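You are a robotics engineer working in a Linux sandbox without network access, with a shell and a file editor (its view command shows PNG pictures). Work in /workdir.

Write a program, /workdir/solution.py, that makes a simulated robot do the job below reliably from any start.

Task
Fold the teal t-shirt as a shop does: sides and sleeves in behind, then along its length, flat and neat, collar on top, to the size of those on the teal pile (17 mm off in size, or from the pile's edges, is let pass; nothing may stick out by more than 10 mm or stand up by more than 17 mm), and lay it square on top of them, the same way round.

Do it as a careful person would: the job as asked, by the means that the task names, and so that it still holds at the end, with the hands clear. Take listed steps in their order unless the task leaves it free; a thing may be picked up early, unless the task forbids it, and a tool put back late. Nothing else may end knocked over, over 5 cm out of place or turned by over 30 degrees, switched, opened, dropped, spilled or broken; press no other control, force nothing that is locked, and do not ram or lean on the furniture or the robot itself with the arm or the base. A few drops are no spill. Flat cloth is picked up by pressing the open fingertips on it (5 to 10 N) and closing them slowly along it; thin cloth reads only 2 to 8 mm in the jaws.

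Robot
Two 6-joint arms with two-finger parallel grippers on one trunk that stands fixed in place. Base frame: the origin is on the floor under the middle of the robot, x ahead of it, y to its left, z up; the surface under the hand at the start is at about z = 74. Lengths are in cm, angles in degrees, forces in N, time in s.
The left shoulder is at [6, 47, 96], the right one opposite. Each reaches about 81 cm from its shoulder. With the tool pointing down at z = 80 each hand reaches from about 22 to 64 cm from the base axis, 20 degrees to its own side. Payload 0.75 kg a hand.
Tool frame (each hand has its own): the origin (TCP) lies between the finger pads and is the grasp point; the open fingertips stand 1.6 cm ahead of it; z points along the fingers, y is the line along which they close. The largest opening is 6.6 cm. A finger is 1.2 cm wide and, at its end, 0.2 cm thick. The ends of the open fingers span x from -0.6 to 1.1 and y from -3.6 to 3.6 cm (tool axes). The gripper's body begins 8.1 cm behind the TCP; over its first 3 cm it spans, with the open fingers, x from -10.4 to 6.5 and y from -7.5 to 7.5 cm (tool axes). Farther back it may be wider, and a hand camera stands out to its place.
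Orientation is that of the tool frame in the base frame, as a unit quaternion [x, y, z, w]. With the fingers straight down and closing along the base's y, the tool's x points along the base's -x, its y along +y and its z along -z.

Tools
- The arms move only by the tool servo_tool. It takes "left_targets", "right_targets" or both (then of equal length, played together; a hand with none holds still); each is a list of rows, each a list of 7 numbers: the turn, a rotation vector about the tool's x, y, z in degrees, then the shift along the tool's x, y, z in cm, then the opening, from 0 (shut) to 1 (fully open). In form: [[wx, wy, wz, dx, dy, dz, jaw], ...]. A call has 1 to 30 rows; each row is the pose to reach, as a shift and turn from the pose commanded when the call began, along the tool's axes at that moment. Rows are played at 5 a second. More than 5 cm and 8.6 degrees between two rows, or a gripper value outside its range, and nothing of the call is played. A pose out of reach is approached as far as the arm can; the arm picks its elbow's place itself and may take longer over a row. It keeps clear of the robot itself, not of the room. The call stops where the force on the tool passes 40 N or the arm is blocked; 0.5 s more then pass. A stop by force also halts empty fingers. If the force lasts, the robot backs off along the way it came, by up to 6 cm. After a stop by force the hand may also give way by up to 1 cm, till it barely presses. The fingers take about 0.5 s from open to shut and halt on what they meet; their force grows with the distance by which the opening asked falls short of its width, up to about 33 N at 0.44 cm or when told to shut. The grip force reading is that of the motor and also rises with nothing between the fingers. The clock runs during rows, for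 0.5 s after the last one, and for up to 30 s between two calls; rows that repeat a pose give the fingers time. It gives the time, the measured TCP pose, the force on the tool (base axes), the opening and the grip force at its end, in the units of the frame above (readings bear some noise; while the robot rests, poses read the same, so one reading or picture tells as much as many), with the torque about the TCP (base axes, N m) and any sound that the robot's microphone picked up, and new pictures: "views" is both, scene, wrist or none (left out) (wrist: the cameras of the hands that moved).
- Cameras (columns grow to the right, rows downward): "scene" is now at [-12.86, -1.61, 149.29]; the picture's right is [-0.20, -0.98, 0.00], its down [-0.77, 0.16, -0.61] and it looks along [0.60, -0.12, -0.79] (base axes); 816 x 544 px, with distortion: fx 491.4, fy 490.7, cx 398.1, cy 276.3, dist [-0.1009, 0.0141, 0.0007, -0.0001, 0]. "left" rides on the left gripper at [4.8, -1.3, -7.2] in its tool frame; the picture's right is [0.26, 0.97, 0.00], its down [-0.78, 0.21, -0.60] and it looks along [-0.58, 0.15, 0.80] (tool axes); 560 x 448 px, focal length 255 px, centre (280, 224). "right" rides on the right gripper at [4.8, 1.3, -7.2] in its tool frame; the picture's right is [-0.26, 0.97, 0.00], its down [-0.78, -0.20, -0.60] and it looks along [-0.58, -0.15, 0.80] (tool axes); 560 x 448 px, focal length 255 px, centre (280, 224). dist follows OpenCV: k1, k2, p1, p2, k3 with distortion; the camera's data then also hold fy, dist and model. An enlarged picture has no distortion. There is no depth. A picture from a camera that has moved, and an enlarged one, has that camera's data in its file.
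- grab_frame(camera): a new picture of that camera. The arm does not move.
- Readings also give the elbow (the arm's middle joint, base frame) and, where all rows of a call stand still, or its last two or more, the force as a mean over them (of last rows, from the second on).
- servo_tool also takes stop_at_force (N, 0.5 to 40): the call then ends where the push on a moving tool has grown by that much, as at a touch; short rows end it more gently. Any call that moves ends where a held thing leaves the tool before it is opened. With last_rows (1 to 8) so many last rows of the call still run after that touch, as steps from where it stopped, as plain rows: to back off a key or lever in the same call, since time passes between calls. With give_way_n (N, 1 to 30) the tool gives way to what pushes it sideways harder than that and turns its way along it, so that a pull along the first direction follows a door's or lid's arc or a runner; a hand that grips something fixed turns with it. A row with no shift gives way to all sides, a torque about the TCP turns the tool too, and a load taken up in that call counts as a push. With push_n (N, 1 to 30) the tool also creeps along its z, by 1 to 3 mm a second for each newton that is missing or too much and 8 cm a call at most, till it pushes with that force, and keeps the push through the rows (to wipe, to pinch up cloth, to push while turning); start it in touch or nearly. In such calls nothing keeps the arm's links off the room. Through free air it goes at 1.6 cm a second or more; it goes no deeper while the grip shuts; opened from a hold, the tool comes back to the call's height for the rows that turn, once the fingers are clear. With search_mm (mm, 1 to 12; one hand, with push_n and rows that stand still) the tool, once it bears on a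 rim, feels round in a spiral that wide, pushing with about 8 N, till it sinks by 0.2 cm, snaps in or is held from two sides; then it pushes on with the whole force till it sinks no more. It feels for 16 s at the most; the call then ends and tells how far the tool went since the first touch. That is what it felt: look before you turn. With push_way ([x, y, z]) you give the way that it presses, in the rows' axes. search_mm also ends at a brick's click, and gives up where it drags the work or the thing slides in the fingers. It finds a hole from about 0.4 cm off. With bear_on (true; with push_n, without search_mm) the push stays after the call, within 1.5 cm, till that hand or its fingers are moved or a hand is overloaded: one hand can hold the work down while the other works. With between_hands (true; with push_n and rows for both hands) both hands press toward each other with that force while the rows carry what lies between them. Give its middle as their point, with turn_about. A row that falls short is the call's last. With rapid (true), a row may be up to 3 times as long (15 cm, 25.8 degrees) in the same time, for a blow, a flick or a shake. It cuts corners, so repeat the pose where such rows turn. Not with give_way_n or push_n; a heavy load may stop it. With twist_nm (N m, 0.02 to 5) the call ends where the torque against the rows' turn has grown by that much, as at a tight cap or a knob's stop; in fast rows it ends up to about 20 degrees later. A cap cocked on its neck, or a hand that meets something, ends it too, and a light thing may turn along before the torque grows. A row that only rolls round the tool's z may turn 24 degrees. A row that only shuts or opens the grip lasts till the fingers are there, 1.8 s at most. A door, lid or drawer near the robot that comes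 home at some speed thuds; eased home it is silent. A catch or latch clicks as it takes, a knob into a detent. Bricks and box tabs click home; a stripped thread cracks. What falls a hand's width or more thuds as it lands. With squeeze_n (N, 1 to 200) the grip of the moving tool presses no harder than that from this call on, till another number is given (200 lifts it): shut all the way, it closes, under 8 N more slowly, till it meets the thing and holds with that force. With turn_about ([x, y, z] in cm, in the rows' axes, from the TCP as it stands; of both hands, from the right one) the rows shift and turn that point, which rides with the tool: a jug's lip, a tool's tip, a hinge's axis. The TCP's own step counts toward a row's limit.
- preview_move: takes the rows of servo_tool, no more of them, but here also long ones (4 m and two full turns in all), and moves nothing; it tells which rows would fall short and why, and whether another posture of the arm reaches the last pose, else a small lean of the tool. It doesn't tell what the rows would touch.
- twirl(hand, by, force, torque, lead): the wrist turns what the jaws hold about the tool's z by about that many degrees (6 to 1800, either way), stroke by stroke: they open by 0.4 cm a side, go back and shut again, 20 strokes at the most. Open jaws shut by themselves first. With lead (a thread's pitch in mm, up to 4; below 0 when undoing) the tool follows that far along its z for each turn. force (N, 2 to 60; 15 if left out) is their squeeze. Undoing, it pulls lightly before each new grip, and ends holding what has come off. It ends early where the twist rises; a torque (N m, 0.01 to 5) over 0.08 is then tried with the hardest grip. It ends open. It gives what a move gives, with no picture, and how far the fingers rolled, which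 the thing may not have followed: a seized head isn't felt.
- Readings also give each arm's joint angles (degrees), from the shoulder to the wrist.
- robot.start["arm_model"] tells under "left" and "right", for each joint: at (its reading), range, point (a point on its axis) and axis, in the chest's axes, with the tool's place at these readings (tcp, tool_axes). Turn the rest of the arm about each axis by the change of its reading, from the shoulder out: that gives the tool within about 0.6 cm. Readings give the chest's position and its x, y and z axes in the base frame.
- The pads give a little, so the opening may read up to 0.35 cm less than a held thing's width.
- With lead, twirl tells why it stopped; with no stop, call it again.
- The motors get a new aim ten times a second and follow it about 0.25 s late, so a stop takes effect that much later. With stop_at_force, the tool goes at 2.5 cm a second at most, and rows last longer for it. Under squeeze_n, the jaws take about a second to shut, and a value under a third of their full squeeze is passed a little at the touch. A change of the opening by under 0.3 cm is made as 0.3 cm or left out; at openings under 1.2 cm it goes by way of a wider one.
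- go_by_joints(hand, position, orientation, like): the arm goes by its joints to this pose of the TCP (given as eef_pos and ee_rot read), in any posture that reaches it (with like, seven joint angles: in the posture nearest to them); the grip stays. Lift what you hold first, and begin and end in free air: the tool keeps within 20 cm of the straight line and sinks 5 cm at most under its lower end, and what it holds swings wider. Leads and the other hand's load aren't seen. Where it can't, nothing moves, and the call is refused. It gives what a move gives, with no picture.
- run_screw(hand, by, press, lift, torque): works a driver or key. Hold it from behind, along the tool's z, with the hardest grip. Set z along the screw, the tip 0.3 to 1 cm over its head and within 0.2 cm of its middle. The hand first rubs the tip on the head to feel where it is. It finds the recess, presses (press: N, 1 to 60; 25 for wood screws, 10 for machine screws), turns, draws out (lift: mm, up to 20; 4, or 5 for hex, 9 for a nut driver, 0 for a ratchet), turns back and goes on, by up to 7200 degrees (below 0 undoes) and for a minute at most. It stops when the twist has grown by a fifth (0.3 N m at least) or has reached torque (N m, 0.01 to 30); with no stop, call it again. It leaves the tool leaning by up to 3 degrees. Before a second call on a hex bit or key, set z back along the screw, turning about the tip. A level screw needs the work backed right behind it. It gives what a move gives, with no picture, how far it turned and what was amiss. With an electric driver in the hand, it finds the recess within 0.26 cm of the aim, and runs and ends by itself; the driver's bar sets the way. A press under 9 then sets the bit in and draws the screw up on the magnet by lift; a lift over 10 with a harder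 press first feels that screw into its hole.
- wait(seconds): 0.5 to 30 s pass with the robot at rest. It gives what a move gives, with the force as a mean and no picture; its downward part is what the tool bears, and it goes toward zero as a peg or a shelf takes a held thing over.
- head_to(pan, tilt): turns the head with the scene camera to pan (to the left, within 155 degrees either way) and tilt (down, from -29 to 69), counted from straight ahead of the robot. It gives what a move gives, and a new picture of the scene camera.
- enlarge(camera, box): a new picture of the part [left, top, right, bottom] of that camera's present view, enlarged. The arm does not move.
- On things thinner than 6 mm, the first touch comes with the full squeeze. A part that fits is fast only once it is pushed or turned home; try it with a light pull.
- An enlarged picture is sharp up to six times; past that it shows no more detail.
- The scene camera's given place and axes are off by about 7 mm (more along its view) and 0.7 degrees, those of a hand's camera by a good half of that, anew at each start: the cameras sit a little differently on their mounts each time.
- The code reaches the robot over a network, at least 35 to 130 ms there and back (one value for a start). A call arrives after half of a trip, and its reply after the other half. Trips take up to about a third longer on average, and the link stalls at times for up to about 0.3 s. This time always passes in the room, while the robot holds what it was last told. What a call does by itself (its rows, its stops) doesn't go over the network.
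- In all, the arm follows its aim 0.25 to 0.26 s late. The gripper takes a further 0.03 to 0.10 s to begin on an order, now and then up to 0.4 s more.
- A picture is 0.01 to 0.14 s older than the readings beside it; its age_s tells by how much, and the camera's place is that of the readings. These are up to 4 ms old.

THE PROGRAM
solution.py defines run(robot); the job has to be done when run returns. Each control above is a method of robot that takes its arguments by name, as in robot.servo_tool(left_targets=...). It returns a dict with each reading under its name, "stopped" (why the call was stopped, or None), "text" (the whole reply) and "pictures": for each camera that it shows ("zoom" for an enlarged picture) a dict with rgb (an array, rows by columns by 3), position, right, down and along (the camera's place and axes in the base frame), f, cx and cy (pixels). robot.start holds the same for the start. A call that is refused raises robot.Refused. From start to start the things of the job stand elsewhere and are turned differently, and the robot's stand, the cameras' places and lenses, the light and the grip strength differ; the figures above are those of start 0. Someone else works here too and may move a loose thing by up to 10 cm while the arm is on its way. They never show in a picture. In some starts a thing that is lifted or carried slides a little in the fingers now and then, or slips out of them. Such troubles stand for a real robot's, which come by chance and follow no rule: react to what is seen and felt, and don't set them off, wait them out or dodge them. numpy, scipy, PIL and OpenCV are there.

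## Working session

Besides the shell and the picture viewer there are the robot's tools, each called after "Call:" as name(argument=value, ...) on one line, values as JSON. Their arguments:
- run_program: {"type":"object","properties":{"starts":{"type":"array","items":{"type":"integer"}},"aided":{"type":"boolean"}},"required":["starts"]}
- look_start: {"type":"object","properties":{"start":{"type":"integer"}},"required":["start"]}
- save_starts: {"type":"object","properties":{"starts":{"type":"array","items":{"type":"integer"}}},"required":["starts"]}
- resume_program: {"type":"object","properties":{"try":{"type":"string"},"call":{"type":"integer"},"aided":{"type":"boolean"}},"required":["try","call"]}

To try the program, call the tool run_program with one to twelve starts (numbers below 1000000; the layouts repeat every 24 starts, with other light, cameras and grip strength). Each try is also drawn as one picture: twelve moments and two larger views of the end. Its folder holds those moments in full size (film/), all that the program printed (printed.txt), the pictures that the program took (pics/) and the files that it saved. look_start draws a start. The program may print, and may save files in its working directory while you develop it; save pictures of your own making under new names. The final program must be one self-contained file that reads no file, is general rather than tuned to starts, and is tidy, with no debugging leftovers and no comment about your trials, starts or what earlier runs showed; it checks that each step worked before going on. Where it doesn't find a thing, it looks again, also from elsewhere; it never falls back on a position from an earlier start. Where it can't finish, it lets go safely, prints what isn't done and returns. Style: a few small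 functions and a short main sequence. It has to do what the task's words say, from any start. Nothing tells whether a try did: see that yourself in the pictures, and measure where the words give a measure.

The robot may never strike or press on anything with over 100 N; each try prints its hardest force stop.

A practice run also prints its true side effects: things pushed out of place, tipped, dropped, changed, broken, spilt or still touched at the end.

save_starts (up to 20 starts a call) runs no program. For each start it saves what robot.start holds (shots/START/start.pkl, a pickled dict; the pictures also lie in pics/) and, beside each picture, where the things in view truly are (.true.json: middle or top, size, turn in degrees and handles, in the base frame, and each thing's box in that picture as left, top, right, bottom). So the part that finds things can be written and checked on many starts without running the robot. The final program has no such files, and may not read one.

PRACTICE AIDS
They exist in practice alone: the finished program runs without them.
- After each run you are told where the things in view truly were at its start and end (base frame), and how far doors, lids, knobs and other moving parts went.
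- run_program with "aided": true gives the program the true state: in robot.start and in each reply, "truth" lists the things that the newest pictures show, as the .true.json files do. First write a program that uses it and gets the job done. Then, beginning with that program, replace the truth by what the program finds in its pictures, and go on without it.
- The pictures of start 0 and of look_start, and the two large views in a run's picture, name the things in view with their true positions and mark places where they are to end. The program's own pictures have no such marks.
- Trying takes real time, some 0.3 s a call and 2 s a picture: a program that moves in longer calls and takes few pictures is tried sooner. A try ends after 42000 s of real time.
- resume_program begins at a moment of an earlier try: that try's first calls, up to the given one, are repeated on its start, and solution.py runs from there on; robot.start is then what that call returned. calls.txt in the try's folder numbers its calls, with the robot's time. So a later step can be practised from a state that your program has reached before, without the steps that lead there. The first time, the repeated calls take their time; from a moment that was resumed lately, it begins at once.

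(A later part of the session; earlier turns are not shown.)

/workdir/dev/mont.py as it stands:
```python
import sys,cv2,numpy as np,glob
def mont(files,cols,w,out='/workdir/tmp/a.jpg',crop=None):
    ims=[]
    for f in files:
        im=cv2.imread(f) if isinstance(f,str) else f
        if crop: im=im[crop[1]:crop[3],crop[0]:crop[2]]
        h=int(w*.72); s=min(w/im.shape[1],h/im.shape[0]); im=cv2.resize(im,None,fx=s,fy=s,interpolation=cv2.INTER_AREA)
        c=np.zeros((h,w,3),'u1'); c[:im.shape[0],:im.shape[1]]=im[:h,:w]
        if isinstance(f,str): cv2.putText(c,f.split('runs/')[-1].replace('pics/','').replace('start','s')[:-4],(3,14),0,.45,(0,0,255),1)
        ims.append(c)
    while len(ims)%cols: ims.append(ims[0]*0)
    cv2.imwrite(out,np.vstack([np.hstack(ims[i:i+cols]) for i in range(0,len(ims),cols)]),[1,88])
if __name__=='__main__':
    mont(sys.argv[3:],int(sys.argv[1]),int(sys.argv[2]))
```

```bash
cd /workdir && for d in runs/015_start*; do echo "== $d"; grep -v '^  t=' $d/log.txt | grep -v dump | grep -v edge | cut -c1-170 | head -24; done | head -330; python3 dev/mont.py 4 400 runs/015_start*/*z_strip.png
```

```text
== runs/015_start50
[0] variant {'SV': 2, 'TV': 1}
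[91] err [ 0.79  2.14  0.73  3.25 -1.44 -1.27  0.    0.06 -0.19 -0.01  0.04  0.07]
[93] pile [39.5, -22.3, 77.1] -6.0
[1028] cigar area 499 top_z 79.2
[1713] held area 544 top_z 78.2
[1713] length 48.29296014948763
[2031] D 47.819492916587485
[2402] diag area 919 top_z 78.7
[2402] fit [49.91 37.15] 40.56747601936995 0.9512195121951219 0.010425029
[2652] D 36.34429896994222
[3061] flip area 1233 top_z 77.3
[3062] parts [ 1. 44. 42. 81.  1.] [np.float64(0.96), np.float64(1.0), np.float64(1.0), np.float64(1.0)] 80 [-0.99 -0.64] 79 [-0.48 -0.16]
[3062] face 0.047206253
[3354] D 39.05758877644769
[3732] oneside area 1134 top_z 77.1
[3733] parts [ 1. 40. 44. 88.  1.] [np.float64(0.99), np.float64(0.98), np.float64(0.95), np.float64(1.0)] 93 [1.64 0.39] 87 [-0.45 -0.66]
[3733] face 0.007065601
[4112] strip area 820 top_z 77.4
[4112] box [41.65 43.8 ] 84.80164661871456 44.335128833095794 19.322020441093727 [20.7  44.47]
[4247] MISS {'right': 0.0, 'left': 0.44}
[4472] MISS {'right': 0.0, 'left': 0.44}
[4673] MISS {'right': 0.0, 'left': 0.17}
[4751] TROUBLE no grip
[4762] END (78.2, [[-22.7, -22.8], [-25.9, -6.1], [-63.1, -8.5], [-63.0, -24.9]], array([-64.29, -16.8 ]))
== runs/015_start51
[0] variant {'SV': 3, 'TV': 0}
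[89] err [ 0.9  -0.84  1.64 -1.17 -1.69  0.15 -0.08 -0.49 -0.15  0.01  0.31  0.1 ]
[91] pile [48.8, -42.9, 77.1] -21.0
[1137] cigar area 457 top_z 79.9
[1728] held area 532 top_z 77.8
[1728] length 48.78780585351221
[2117] D 48.190497021297574
[2463] diag area 852 top_z 77.4
[2463] fit [49.54 37.83] 39.087922896025134 0.9878048780487805 0.005546938
[2748] D 36.26896005213257
[3122] flip area 1080 top_z 77.6
[3123] parts [ 1. 43. 43. 84.  1.] [np.float64(0.99), np.float64(1.0), np.float64(1.0), np.float64(0.98)] 75 [-4.55  0.75] 83 [-0.09  0.28]
[3123] face 0.049703807
[3237] MISS {'right': 0.0}
[3707] D 38.4
[4055] oneside area 1116 top_z 77.0
[4055] parts [ 1. 40. 43. 86.  1.] [np.float64(0.96), np.float64(1.0), np.float64(0.98), np.float64(0.95)] 87 [2.6  0.97] 85 [-0.35 -0.39]
[4055] face 0.006296484
[4164] MISS {'right': 0.0, 'left': 0.38}
[4320] MISS {'right': 0.0, 'left': 0.29}
[4530] MISS {'right': 0.0, 'left': 0.35}
[4595] TROUBLE no grip
[4604] END (76.9, [[-33.7, -44.4], [-40.9, -22.0], [-74.7, -27.2], [-73.4, -56.6]], array([-76.92, -48.8 ]))
== runs/015_start52
[0] variant {'SV': 0, 'TV': 0}
[89] err [ 0.08 -1.33  0.18 -1.63 -0.08 -1.51  0.11  0.34  0.24 -0.07 -0.64 -0.35]
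[92] pile [46.4, -31.4, 77.1] 1.0
[922] cigar area 474 top_z 80.5
[1488] held area 610 top_z 78.8
[1488] length 48.2345311991316
[1907] D 47.64778221195458
[2315] diag area 910 top_z 78.3
[2315] fit [51.8  37.61] 42.33996438783898 1.0 0.006051316
[2613] D 38.389775899629576
[2971] flip area 1051 top_z 76.7
[2971] parts [ 1. 44. 43. 78.  1.] [np.float64(0.96), np.float64(0.98), np.float64(1.0), np.float64(1.0)] 64 [-7.26  0.55] 72 [ 0.07 -0.79]
[2971] face 0.040613577
[3389] D 38.6
[3812] oneside area 1185 top_z 76.8
[3813] parts [ 1. 41. 43. 88.  1.] [np.float64(0.99), np.float64(0.98), np.float64(1.0), np.float64(0.98)] 89 [ 1.15 -0.16] 88 [-0.03 -0.31]
[3813] face 0.0078052324
[4138] strip area 798 top_z 77.9
[4138] box [43.25 40.92] 80.57375591916312 43.60944733983211 19.03859269849871 [22.   44.11]
[4213] MISS {'right': 0.0, 'left': 0.0}
[4655] drawn area 502 top_z 95.4
[4655] collar -21.450829186537817 -23.473517858969984
[5009] half area 450 top_z 79.3
[5009] box [38.1  21.44] 83.88625633597643 22.94732756302777 21.606808557994917 [22.64 23.28]
== runs/015_start53
[0] variant {'SV': 1, 'TV': 1}
[90] err [ 0.78  1.24 -0.11  0.8  -1.6  -1.37  0.11  0.34 -0.02 -0.12 -0.25 -0.09]
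[92] pile [41.8, -29.6, 77.1] -23.0
[967] cigar area 420 top_z 79.3
[1659] held area 480 top_z 80.0
[1659] length 43.49356274208863
[2085] D 42.893576681302505
[2530] diag area 563 top_z 78.2
[2530] fit [27.99 37.69] 66.82279323983366 0.524390243902439 0.0075689047
[3125] held area 610 top_z 78.9
[3125] length 41.997380870716206
[3385] D 41.40181563778787
[3681] diag area 823 top_z 78.2
[3681] fit [61.64 36.51] 10.044186152529157 0.524390243902439 0.0008078972
[4152] held area 643 top_z 77.8
[4152] length 47.5908604671107
[4378] D 46.99398991154495
[4628] diag area 987 top_z 78.0
[4628] fit [57.14 33.55] 25.030403895563534 0.7804878048780488 0.0046409154
[4939] D 36.49641572535166
[5231] flip area 1038 top_z 77.1
[5231] parts [ 1. 47. 37. 59.  0.] [np.float64(0.54), np.float64(0.31), np.float64(0.55), np.float64(0.92)] 97 [-4.18 15.71] 80 [0.55 5.05]
[5231] face 0.021437343
[5234] TROUBLE no flip fit
== runs/015_start54
[0] variant {'SV': 2, 'TV': 0}
[91] err [ 0.28 -1.34  0.61 -1.64 -0.22  0.73 -0.22 -0.36 -0.01  0.16  0.21  0.04]
[93] pile [56.6, -19.7, 77.1] 14.0
[930] cigar area 570 top_z 78.5
[1496] held area 592 top_z 78.7
[1496] length 46.45018837421437
[1919] D 45.850975174308104
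[2332] diag area 548 top_z 78.1
[2333] fit [43.15 33.61] 43.743743304500185 0.8780487804878049 0.01234284
[2783] D 29.765985523475155
[3157] flip area 877 top_z 77.7
[3158] parts [ 1. 42. 38. 91.  1.] [np.float64(0.7), np.float64(0.95), np.float64(1.0), np.float64(0.65)] 59 [-12.76   5.48] 83 [-3.06 -0.12]
[3158] face 0.048594132
[3517] D 38.6
[3893] oneside area 1111 top_z 76.9
[3893] parts [ 1. 42. 43. 83.  1.] [np.float64(1.0), np.float64(1.0), np.float64(1.0), np.float64(1.0)] 86 [2.1  1.18] 82 [ 0.06 -0.56]
[3893] face 0.010669988
[4212] strip area 788 top_z 76.9
[4212] box [43.18 41.62] 82.37530888755276 42.83220305584885 19.060335573607432 [20.8  43.49]
[4462] drawn area 554 top_z 93.5
[4462] collar -19.77128947215888 -23.612362192907504
[4744] half area 458 top_z 78.7
[4744] box [39.17 23.14] 94.69976959828665 24.427074099961914 20.5721823954009 [21.41 24.7 ]
[4837] MISS {'right': 0.0, 'left': 0.18}
== runs/015_start55
[0] variant {'SV': 3, 'TV': 2}
[85] err [-0.4   0.28  0.16 -0.18 -0.29  0.33  0.02  0.09 -0.07 -0.05 -0.1   0.07]
[87] pile [37.0, -35.1, 77.1] 3.0
[1214] cigar area 428 top_z 80.8
[1887] held area 519 top_z 78.2
[1887] length 47.539141767600306
[2272] D 46.94456076238222
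[2797] diag area 876 top_z 79.0
[2798] fit [51.18 35.46] 37.47260839131935 1.0 0.004087805
[3424] D 35.48160153679536
[3834] flip area 1117 top_z 77.2
[3835] parts [ 1. 44. 40. 77.  1.] [np.float64(0.98), np.float64(0.98), np.float64(1.0), np.float64(1.0)] 67 [-5.38 -0.19] 72 [ 0.34 -0.53]
[3835] face 0.043458305
[4083] D 38.4
[4413] oneside area 1182 top_z 76.8
[4413] parts [ 1. 41. 43. 90.  1.] [np.float64(0.99), np.float64(1.0), np.float64(1.0), np.float64(0.98)] 91 [ 0.59 -0.18] 90 [-0.31 -0.09]
[4413] face 0.009814091
[4745] strip area 781 top_z 78.5
[4745] box [40.77 43.31] 88.16901877936593 43.499882733664776 18.650704419661235 [19.82 44.  ]
[4915] drawn area 554 top_z 95.6
[4915] collar -22.864207418668382 -25.426977777315123
[5239] half area 446 top_z 78.3
[5239] box [37.46 23.7 ] 98.96232304814033 23.364493254456526 20.747979808436916 [21.88 23.99]
[5344] over 14
== runs/015_start56
[0] variant {'SV': 0, 'TV': 2}
[84] err [ 0.03 -0.03 -0.34 -0.1  -0.06 -1.06  0.    0.09 -0.02  0.04 -0.09 -0.03]
[86] pile [40.5, -30.1, 77.1] -18.0
[1009] cigar area 435 top_z 78.7
[1672] held area 635 top_z 78.1
[1672] length 48.71765593704197
[1966] D 48.13560915126324
[2312] diag area 791 top_z 78.0
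[2312] fit [51.3  36.57] 38.22120800687929 0.975609756097561 0.008337061
[2687] D 36.466919599634174
[3003] flip area 1150 top_z 76.7
[3003] parts [ 1. 44. 42. 85.  1.] [np.float64(0.94), np.float64(1.0), np.float64(1.0), np.float64(1.0)] 65 [-6.25  0.4 ] 89 [-1.    1.13]
[3003] face 0.04873644
[3405] D 38.6
[3764] oneside area 1146 top_z 76.9
[3764] parts [ 1. 41. 43. 90.  1.] [np.float64(0.82), np.float64(0.98), np.float64(0.98), np.float64(1.0)] 91 [0.92 0.49] 75 [-1.   -2.14]
[3764] face 0.00989278
[4096] strip area 787 top_z 79.4
[4096] box [42.59 40.5 ] 80.7024945314757 43.012326293182895 19.144357073274207 [21.59 43.27]
[4267] drawn area 534 top_z 93.5
[4267] collar -18.60024203798422 -23.047300738043802
[4685] half area 433 top_z 78.8
[4685] box [38.77 23.57] 83.12597143583729 23.695140886776866 20.12129783264261 [21.56 23.95]
[4783] over 14
== runs/015_start57
[0] variant {'SV': 1, 'TV': 1}
[91] err [ 0.48 -0.06  0.3   0.12 -0.48 -0.48 -0.   -0.26 -0.05 -0.    0.28  0.01]
[93] pile [43.0, -29.7, 77.1] 31.0
[1201] cigar area 468 top_z 79.7
[1888] held area 642 top_z 79.1
[1888] length 47.43416490252569
[2181] MISS {'right': 0.0}
[2660] MISS {'right': 0.0}
[3132] MISS {'right': 0.0}
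[3308] TROUBLE no grip
[3369] END (78.4, [[-45.9, -10.1], [-35.6, 5.5], [-65.5, 37.4], [-66.9, 33.3]], array([-48.24,  21.85]))
== runs/015_start58
[0] variant {'SV': 2, 'TV': 2}
[89] err [-0.06 -0.31  0.43  0.25 -0.48 -0.44  0.02  0.2  -0.06 -0.03 -0.17  0.02]
[91] pile [52.2, -20.1, 77.1] -14.0
[923] cigar area 505 top_z 78.6
[1649] held area 495 top_z 80.2
[1649] length 41.488914181983596
[1998] D 40.92474074031247
[2382] diag area 476 top_z 78.6
[2382] fit [40.61 42.16] 34.76283547062757 0.573170731707317 0.058065712
[2783] held area 488 top_z 79.2
[2783] length 45.71312721746347
[3132] D 45.149229314357
[3466] diag area 346 top_z 78.4
[3466] fit [36.8  24.82] 60.183761021208745 0.2682926829268293 0.0050126174
[3936] held area 604 top_z 78.5
[3936] length 45.39273069556402
[4199] D 44.79749937154548
[4518] diag area 745 top_z 78.6
[4519] fit [49.39 36.31] 42.426372741985034 0.7317073170731707 0.036218874
[4736] D 35.762632594460996
[4977] flip area 1191 top_z 77.2
[4977] parts [ 1. 44. 41. 82.  1.] [np.float64(0.98), np.float64(0.98), np.float64(1.0), np.float64(1.0)] 76 [-3.23 -0.43] 78 [ 0.18 -0.19]
[4977] face 0.011057787
[5165] D 37.74650830635814
== runs/015_start59
[0] variant {'SV': 3, 'TV': 2}
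[84] err [ 0.43  0.37  0.12 -0.47 -0.01  2.22  0.04 -0.12  0.05 -0.1   0.08  0.02]
[87] pile [39.5, -34.3, 77.1] 26.0
[870] cigar area 592 top_z 77.8
[1453] held area 540 top_z 79.1
[1453] length 45.419158953023334
[1805] D 44.999280844330684
[2218] diag area 984 top_z 77.8
[2218] fit [57.49 31.47] 19.36431115007539 0.7317073170731707 0.005946867
[2543] D 34.53559889009247
[2875] flip area 1175 top_z 77.0
[2875] parts [ 1. 50. 29. 80.  0.] [np.float64(0.51), np.float64(0.24), np.float64(0.5), np.float64(0.92)] 103 [-4.56 15.42] 85 [-4.47  3.09]
[2875] face 0.008500715
[2878] TROUBLE no flip fit
[2889] END (77.0, [[-41.2, -7.8], [-35.3, -8.3], [-34.8, 37.9], [-68.2, 28.6]], array([-27.87,  11.49]))
== runs/015_start60
[0] variant {'SV': 0, 'TV': 0}
[85] err [-0.   -0.52 -0.29 -1.86 -1.59 -0.3   0.1   0.18  0.2  -0.15 -0.31 -0.31]
[88] pile [49.0, -25.5, 77.1] -12.0
[989] cigar area 460 top_z 80.2
[1535] held area 564 top_z 78.2
[1535] length 49.14509131134054
[1885] D 48.558149644721794
[2292] diag area 854 top_z 78.1
[2292] fit [50.35 37.34] 35.51129192789974 0.975609756097561 0.0081504565
[2601] D 35.78592190527526
[2993] flip area 958 top_z 77.3
[2994] parts [ 1. 45. 42. 82.  1.] [np.float64(0.98), np.float64(1.0), np.float64(0.5), np.float64(1.0)] 85 [-8.3   9.21] 75 [-0.39 -0.52]
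[2994] face 0.03528717
[3274] D 27.69936940610182
[3512] flip area 1014 top_z 78.4
[3512] parts [ 1. 43. 33. 79.  1.] [np.float64(0.98), np.float64(0.98), np.float64(0.62), np.float64(1.0)] 104 [-2.05 10.98] 77 [ 0.45 -0.79]
[3512] face 0.028543878
[3844] D 28.747481101476275
[4077] flip area 1076 top_z 78.0
[4077] parts [ 1. 43. 34. 85.  1.] [np.float64(0.66), np.float64(0.83), np.float64(0.88), np.float64(0.95)] 97 [ 9.63 11.06] 66 [-3.1  -3.73]
[4077] face 0.017220596
[4158] D 29.952843078825108
[4407] flip area 982 top_z 78.2
[4407] parts [ 1. 45. 37. 79.  1.] [np.float64(0.59), np.float64(0.9), np.float64(0.98), np.float64(1.0)] 84 [6.31 5.76] 72 [-3.93 -1.3 ]
== runs/015_start61
[0] variant {'SV': 1, 'TV': 1}
[88] err [-0.09 -0.03 -0.05 -0.9   0.69 -0.28 -0.04 -0.31  0.    0.09  0.22  0.01]
[90] pile [55.5, -23.8, 77.1] -12.0
[1324] cigar area 452 top_z 79.9
[1808] held area 549 top_z 78.7
[1808] length 47.13936783623641
[2115] D 46.55264088777525
[2501] diag area 746 top_z 78.1
[2501] fit [49.31 35.28] 38.01473485059657 0.9878048780487805 0.0064227507
[2892] D 34.09313386729569
[3236] flip area 1177 top_z 76.3
[3236] parts [ 1. 43. 40. 86.  1.] [np.float64(0.96), np.float64(1.0), np.float64(1.0), np.float64(1.0)] 78 [-3.41  0.11] 85 [-0.55  0.23]
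[3236] face 0.04512395
[3517] D 38.4
[3894] oneside area 1115 top_z 76.9
[3894] parts [ 1. 41. 42. 88.  1.] [np.float64(0.99), np.float64(0.98), np.float64(0.98), np.float64(1.0)] 91 [1.2  0.86] 87 [-0.46 -0.18]
[3894] face 0.016104463
[4174] strip area 760 top_z 77.4
[4174] box [41.31 41.21] 85.9825959348704 42.45257447138605 18.632509098685855 [19.52 42.98]
[4238] MISS {'right': 0.0, 'left': 0.0}
[4496] drawn area 506 top_z 94.8
[4496] collar -21.4538412995677 -23.38934020932895
[4784] half area 441 top_z 78.5
[4784] box [36.24 20.34] 94.67976993056476 23.283159212973878 20.846734993783624 [22.04 23.55]
```

View /workdir/tmp/a.jpg

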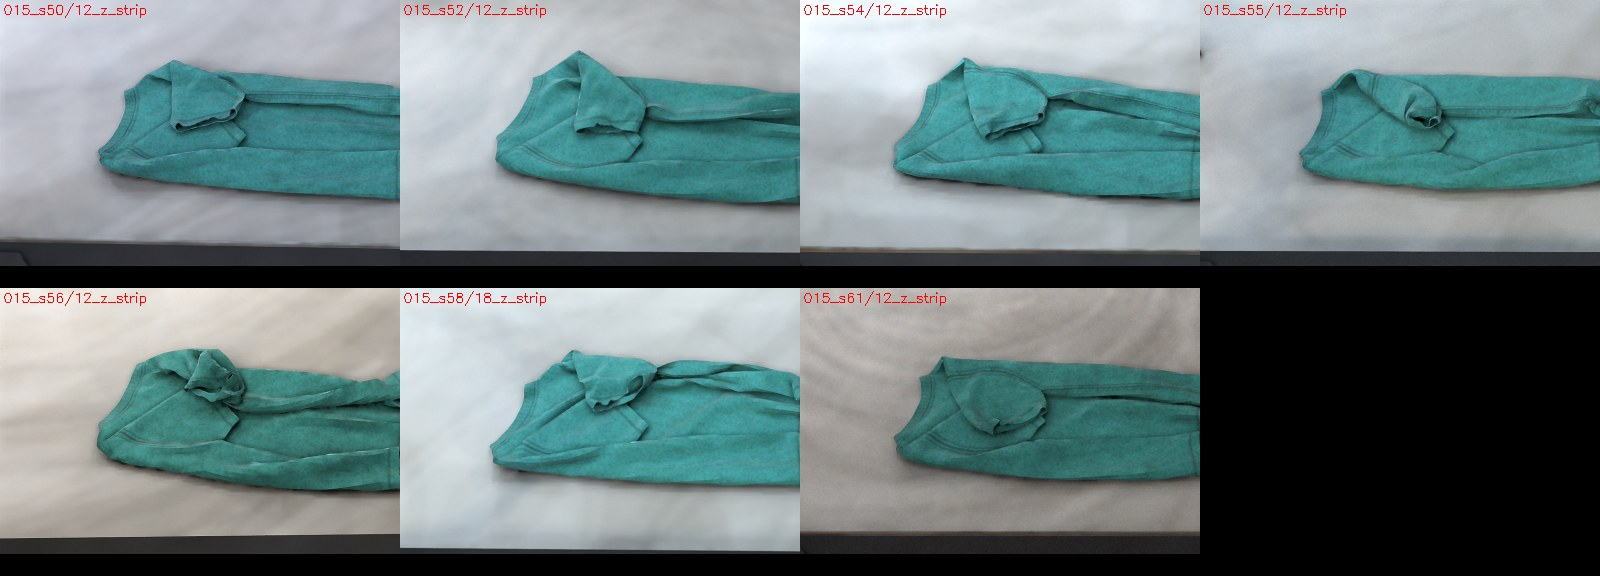

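View /workdir/runs/026_start54/09_z_laid.png

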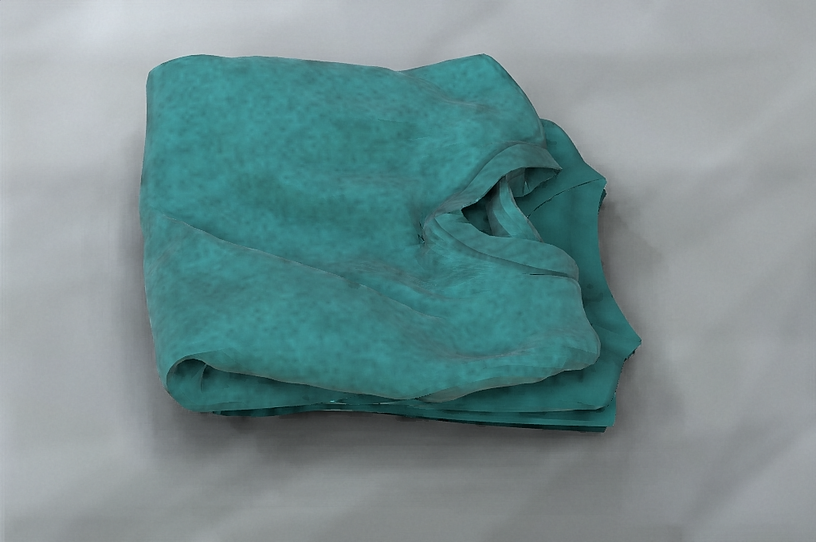

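```bash
cd /workdir && grep -l "PILE MOVED" runs/*/log.txt; grep -h "PILE MOVED" runs/01[035]*/log.txt | head; grep -c MISS runs/01[035]*/log.txt | tr '\n' ' '; echo; grep -n -B3 -A12 "MISS" runs/015_start57/log.txt | cut -c1-170 | head -60; cat tmp/p6.py
```

```text
runs/018_start54/log.txt
runs/021_start54/log.txt
runs/023_start54/log.txt
runs/024_start54/log.txt
runs/025_start54/log.txt
runs/026_start54/log.txt
runs/010_start24/log.txt:0 runs/010_start25/log.txt:0 runs/010_start26/log.txt:0 runs/010_start27/log.txt:0 runs/010_start28/log.txt:0 runs/010_start29/log.txt:0 runs/010_start30/log.txt:0 runs/010_start31/log.txt:0 runs/010_start32/log.txt:0 runs/010_start33/log.txt:0 runs/010_start34/log.txt:0 runs/010_start35/log.txt:0 runs/013_start36/log.txt:0 runs/013_start37/log.txt:0 runs/013_start38/log.txt:0 runs/013_start39/log.txt:3 runs/013_start40/log.txt:0 runs/013_start41/log.txt:0 runs/013_start42/log.txt:0 runs/013_start43/log.txt:0 runs/013_start44/log.txt:0 runs/013_start45/log.txt:0 runs/013_start46/log.txt:0 runs/013_start47/log.txt:0 runs/015_start50/log.txt:3 runs/015_start51/log.txt:4 runs/015_start52/log.txt:4 runs/015_start53/log.txt:0 runs/015_start54/log.txt:3 runs/015_start55/log.txt:0 runs/015_start56/log.txt:0 runs/015_start57/log.txt:3 runs/015_start58/log.txt:0 runs/015_start59/log.txt:0 runs/015_start60/log.txt:1 runs/015_start61/log.txt:1 
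42-  t=83.4 | r [23.9 13.4  3.3] e[ 0.  -0.   0.7] lean15 F[1 2 2] o4.59 g0 right hand out of reach, approached as far as the arm can: row 1 (row 1: the arm would meet th
43-  t=84.4 | r [23.9 13.4  4. ] e[-0.  -0.2 -0.4] lean15 F[-1 -4  1] o0.00 g21
44-  t=85.2 | r [23.5 13.1  3. ] e[ 0.2  0.1 -1. ] lean15 F[0 3 1] o0.00 g22 right hand out of reach, approached as far as the arm can: row 1 (row 1: the arm would meet t
45:[2181] MISS {'right': 0.0}
46-  t=87.0 | r [23.6 13.3  7. ] e[-0.3 -1.2 -3.4] lean15 F[ 0 -1 -2] o3.00 g0
47-  t=90.0 | r [ 24. -64.  38.] e[-0.2  0.2 -1.1] lean0 F[-2  2 -4] o6.59 g0
48-  t=94.2 | r [23.5 13.1  8.5] e[-0.4 -0.5 -1.1] lean14 F[ -2 -10   1] o4.59 g0
49-  t=95.1 | r [23.5 13.1  2.3] e[-0.2 -0.1  2.4] lean14 F[1 2 1] o4.59 g0 right hand out of reach, approached as far as the arm can: row 2 (row 2: the arm would meet th
50-  t=95.9 | r [23.5 13.1 -0.2] e[-0.2 -0.1  4.8] lean14 F[0 0 2] o4.59 g0 right hand out of reach, approached as far as the arm can: row 1 (row 1: the arm would meet th
51-  t=96.7 | r [23.3 13.1  4. ] e[ 0.  -0.   0.7] lean13 F[0 1 1] o4.59 g0 right hand out of reach, approached as far as the arm can: row 1 (row 1: the arm would meet th
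52-  t=97.5 | r [23.3 13.   3.9] e[-0.  -0.   0.7] lean13 F[0 0 2] o4.59 g0 right hand out of reach, approached as far as the arm can: row 1 (row 1: the arm would meet th
53-  t=98.5 | r [23.3 13.   4.6] e[ 0.1 -0.  -0. ] lean13 F[0 0 1] o0.00 g21
54-  t=99.5 | r [23.5 13.1  3. ] e[-0.2 -0.1 -0.5] lean13 F[0 0 1] o0.00 g22
55:[2660] MISS {'right': 0.0}
56-  t=101.3 | r [23.5 13.1  8. ] e[-0.3 -1.  -3.2] lean13 F[-1 -1 -2] o3.00 g0
57-  t=104.3 | r [ 24. -64.  38.] e[-0.5  0.5 -0.8] lean0 F[-2  2 -4] o6.59 g0
58-  t=108.6 | r [23.5 13.1  8.5] e[-0.  -0.5 -0.8] lean14 F[-1 -6  1] o4.59 g0
59-  t=109.6 | r [23.5 13.1  2.3] e[ 0.1 -0.3  2. ] lean14 F[1 2 2] o4.59 g0 right hand out of reach, approached as far as the arm can: row 2 (row 2: the arm would meet t
60-  t=110.4 | r [23.5 13.1 -0.2] e[ 0.  -0.3  4.5] lean14 F[0 3 2] o4.59 g0 right hand out of reach, approached as far as the arm can: row 1 (row 1: the arm would meet t
61-  t=111.2 | r [23.5 12.8  3.6] e[-0.  -0.   0.7] lean13 F[1 3 2] o4.59 g0 right hand out of reach, approached as far as the arm can: row 1 (row 1: the arm would meet t
62-  t=111.9 | r [23.5 12.8  3.5] e[-0.  -0.   0.7] lean13 F[-1  2  2] o4.59 g0 right hand out of reach, approached as far as the arm can: row 1 (row 1: the arm would mee
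63-  t=112.9 | r [23.5 12.8  4.2] e[-0.   0.  -0.1] lean13 F[1 3 1] o0.00 g24
64-  t=113.9 | r [23.5 13.1  3. ] e[-0.  -0.2 -0.6] lean13 F[ -2 -10   0] o0.00 g24
65:[3132] MISS {'right': 0.0}
66-  t=116.1 | r [23.5 13.1  8. ] e[-0.1 -0.9 -3. ] lean13 F[ 0 -2 -3] o3.00 g0
67-  t=119.2 | r [ 24. -64.  38.] e[-0.4  0.1 -0.8] lean0 F[-3  2 -4] o6.59 g0
68-[3308] TROUBLE no grip
69-  t=121.8 | r [ 24. -64.  43.] e[-0.1  0.1 -0.5] lean0 F[-2  3 -3] o3.00 g0 | l [49.  50.   7.5] e[-0.7 -0.3 -1.5] lean0 F[-1 -1 -3] o3.00 g0
70-  t=123.7 | r [ 24. -64.  38.] e[ 0.2 -0.3 -0.4] lean0 F[ 2 -4  3] o6.59 g0 | l [24. 64. 38.] e[ 0.2  0.1 -0.9] lean0 F[ 0  0 -3] o6.59 g0
71-[3369] dump 06_end
72-[3369] END (78.4, [[-45.9, -10.1], [-35.6, 5.5], [-65.5, 37.4], [-66.9, 33.3]], array([-48.24,  21.85]))
73-[3371] dump 07_z_end
74-  t=126.7 | r [ 31.6 -10.9   7. ] e[-0.1  0.1  0.1] lean10 F[1 2 1] o6.59 g0
75-  t=129.1 | r [ 24. -64.  38.] e[-0.   0.5 -0.7] lean0 F[-2  2 -3] o6.59 g0
import sys,time; sys.path.insert(0,'/workdir/dev'); import core; from core import *
L="0 (39.9,-35.2,-13) 1 (39.6,-25.3,7) 2 (39.5,-22.3,-6) 3 (48.8,-43,-21) 4 (46.4,-31.4,1) 5 (41.8,-29.6,-23) 6 (56.6,-19.8,14) 7 (37,-35.1,3) 8 (40.5,-30.1,-18) 9 (43,-29.7,31) 10 (52.2,-20.1,-14) 11 (39.5,-34.3,26) 12 (49,-25.5,-12) 13 (55.5,-23.8,-12) 14 (44.9,-25.2,-14) 15 (54.7,-14.6,-28) 16 (40.8,-31.3,6) 17 (47.5,-25.6,-14) 18 (52.2,-17.7,-12) 19 (43.9,-29.7,-11) 20 (41,-39.8,1) 21 (42.4,-45.6,-28) 22 (52.6,-20.5,31) 23 (41.6,-23.8,-30)".split()
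rng=np.random.default_rng(int(sys.argv[1])); S=['']; N=[0]
core.find_pile=lambda e,g,h:(g,None)
def push(arms,pile,p):
    m,h,_=pushed(complex(*pile.origin),pile.heading,p,1); e=.35+.03*p[1]*(1+.5*abs(p[3])); N[0]+=1
    F=Frame(np.array([m.real,m.imag])+rng.normal(0,e,2),h+rng.normal(0,1.2+2*e)); S[0]+=f' >({F.origin[0]:.0f},{F.origin[1]:.0f},{F.heading:.0f})'; return F
core.push_pile=push; ends=[]
for k,v in zip(L[::2],L[1::2]):
    v=eval(v); home=Frame(v[:2],v[2]); S[0]=f'{k} {v}'
    try:
        p=slide_pile(None,None,home,Frame((42,-19),-90),4,-1); S[0]+=' ;'; p=slide_pile(None,None,p,Frame((39.4,-9.2),-90.5),1.7,2); S[0]+=' |'; ends.append([*p.origin,p.heading]); slide_pile(None,None,p,home,2.2,20)
    except Trouble as e: S[0]+=str(e)
    print(S[0])
print(N[0]/24,np.min(ends,0),np.max(ends,0))
```

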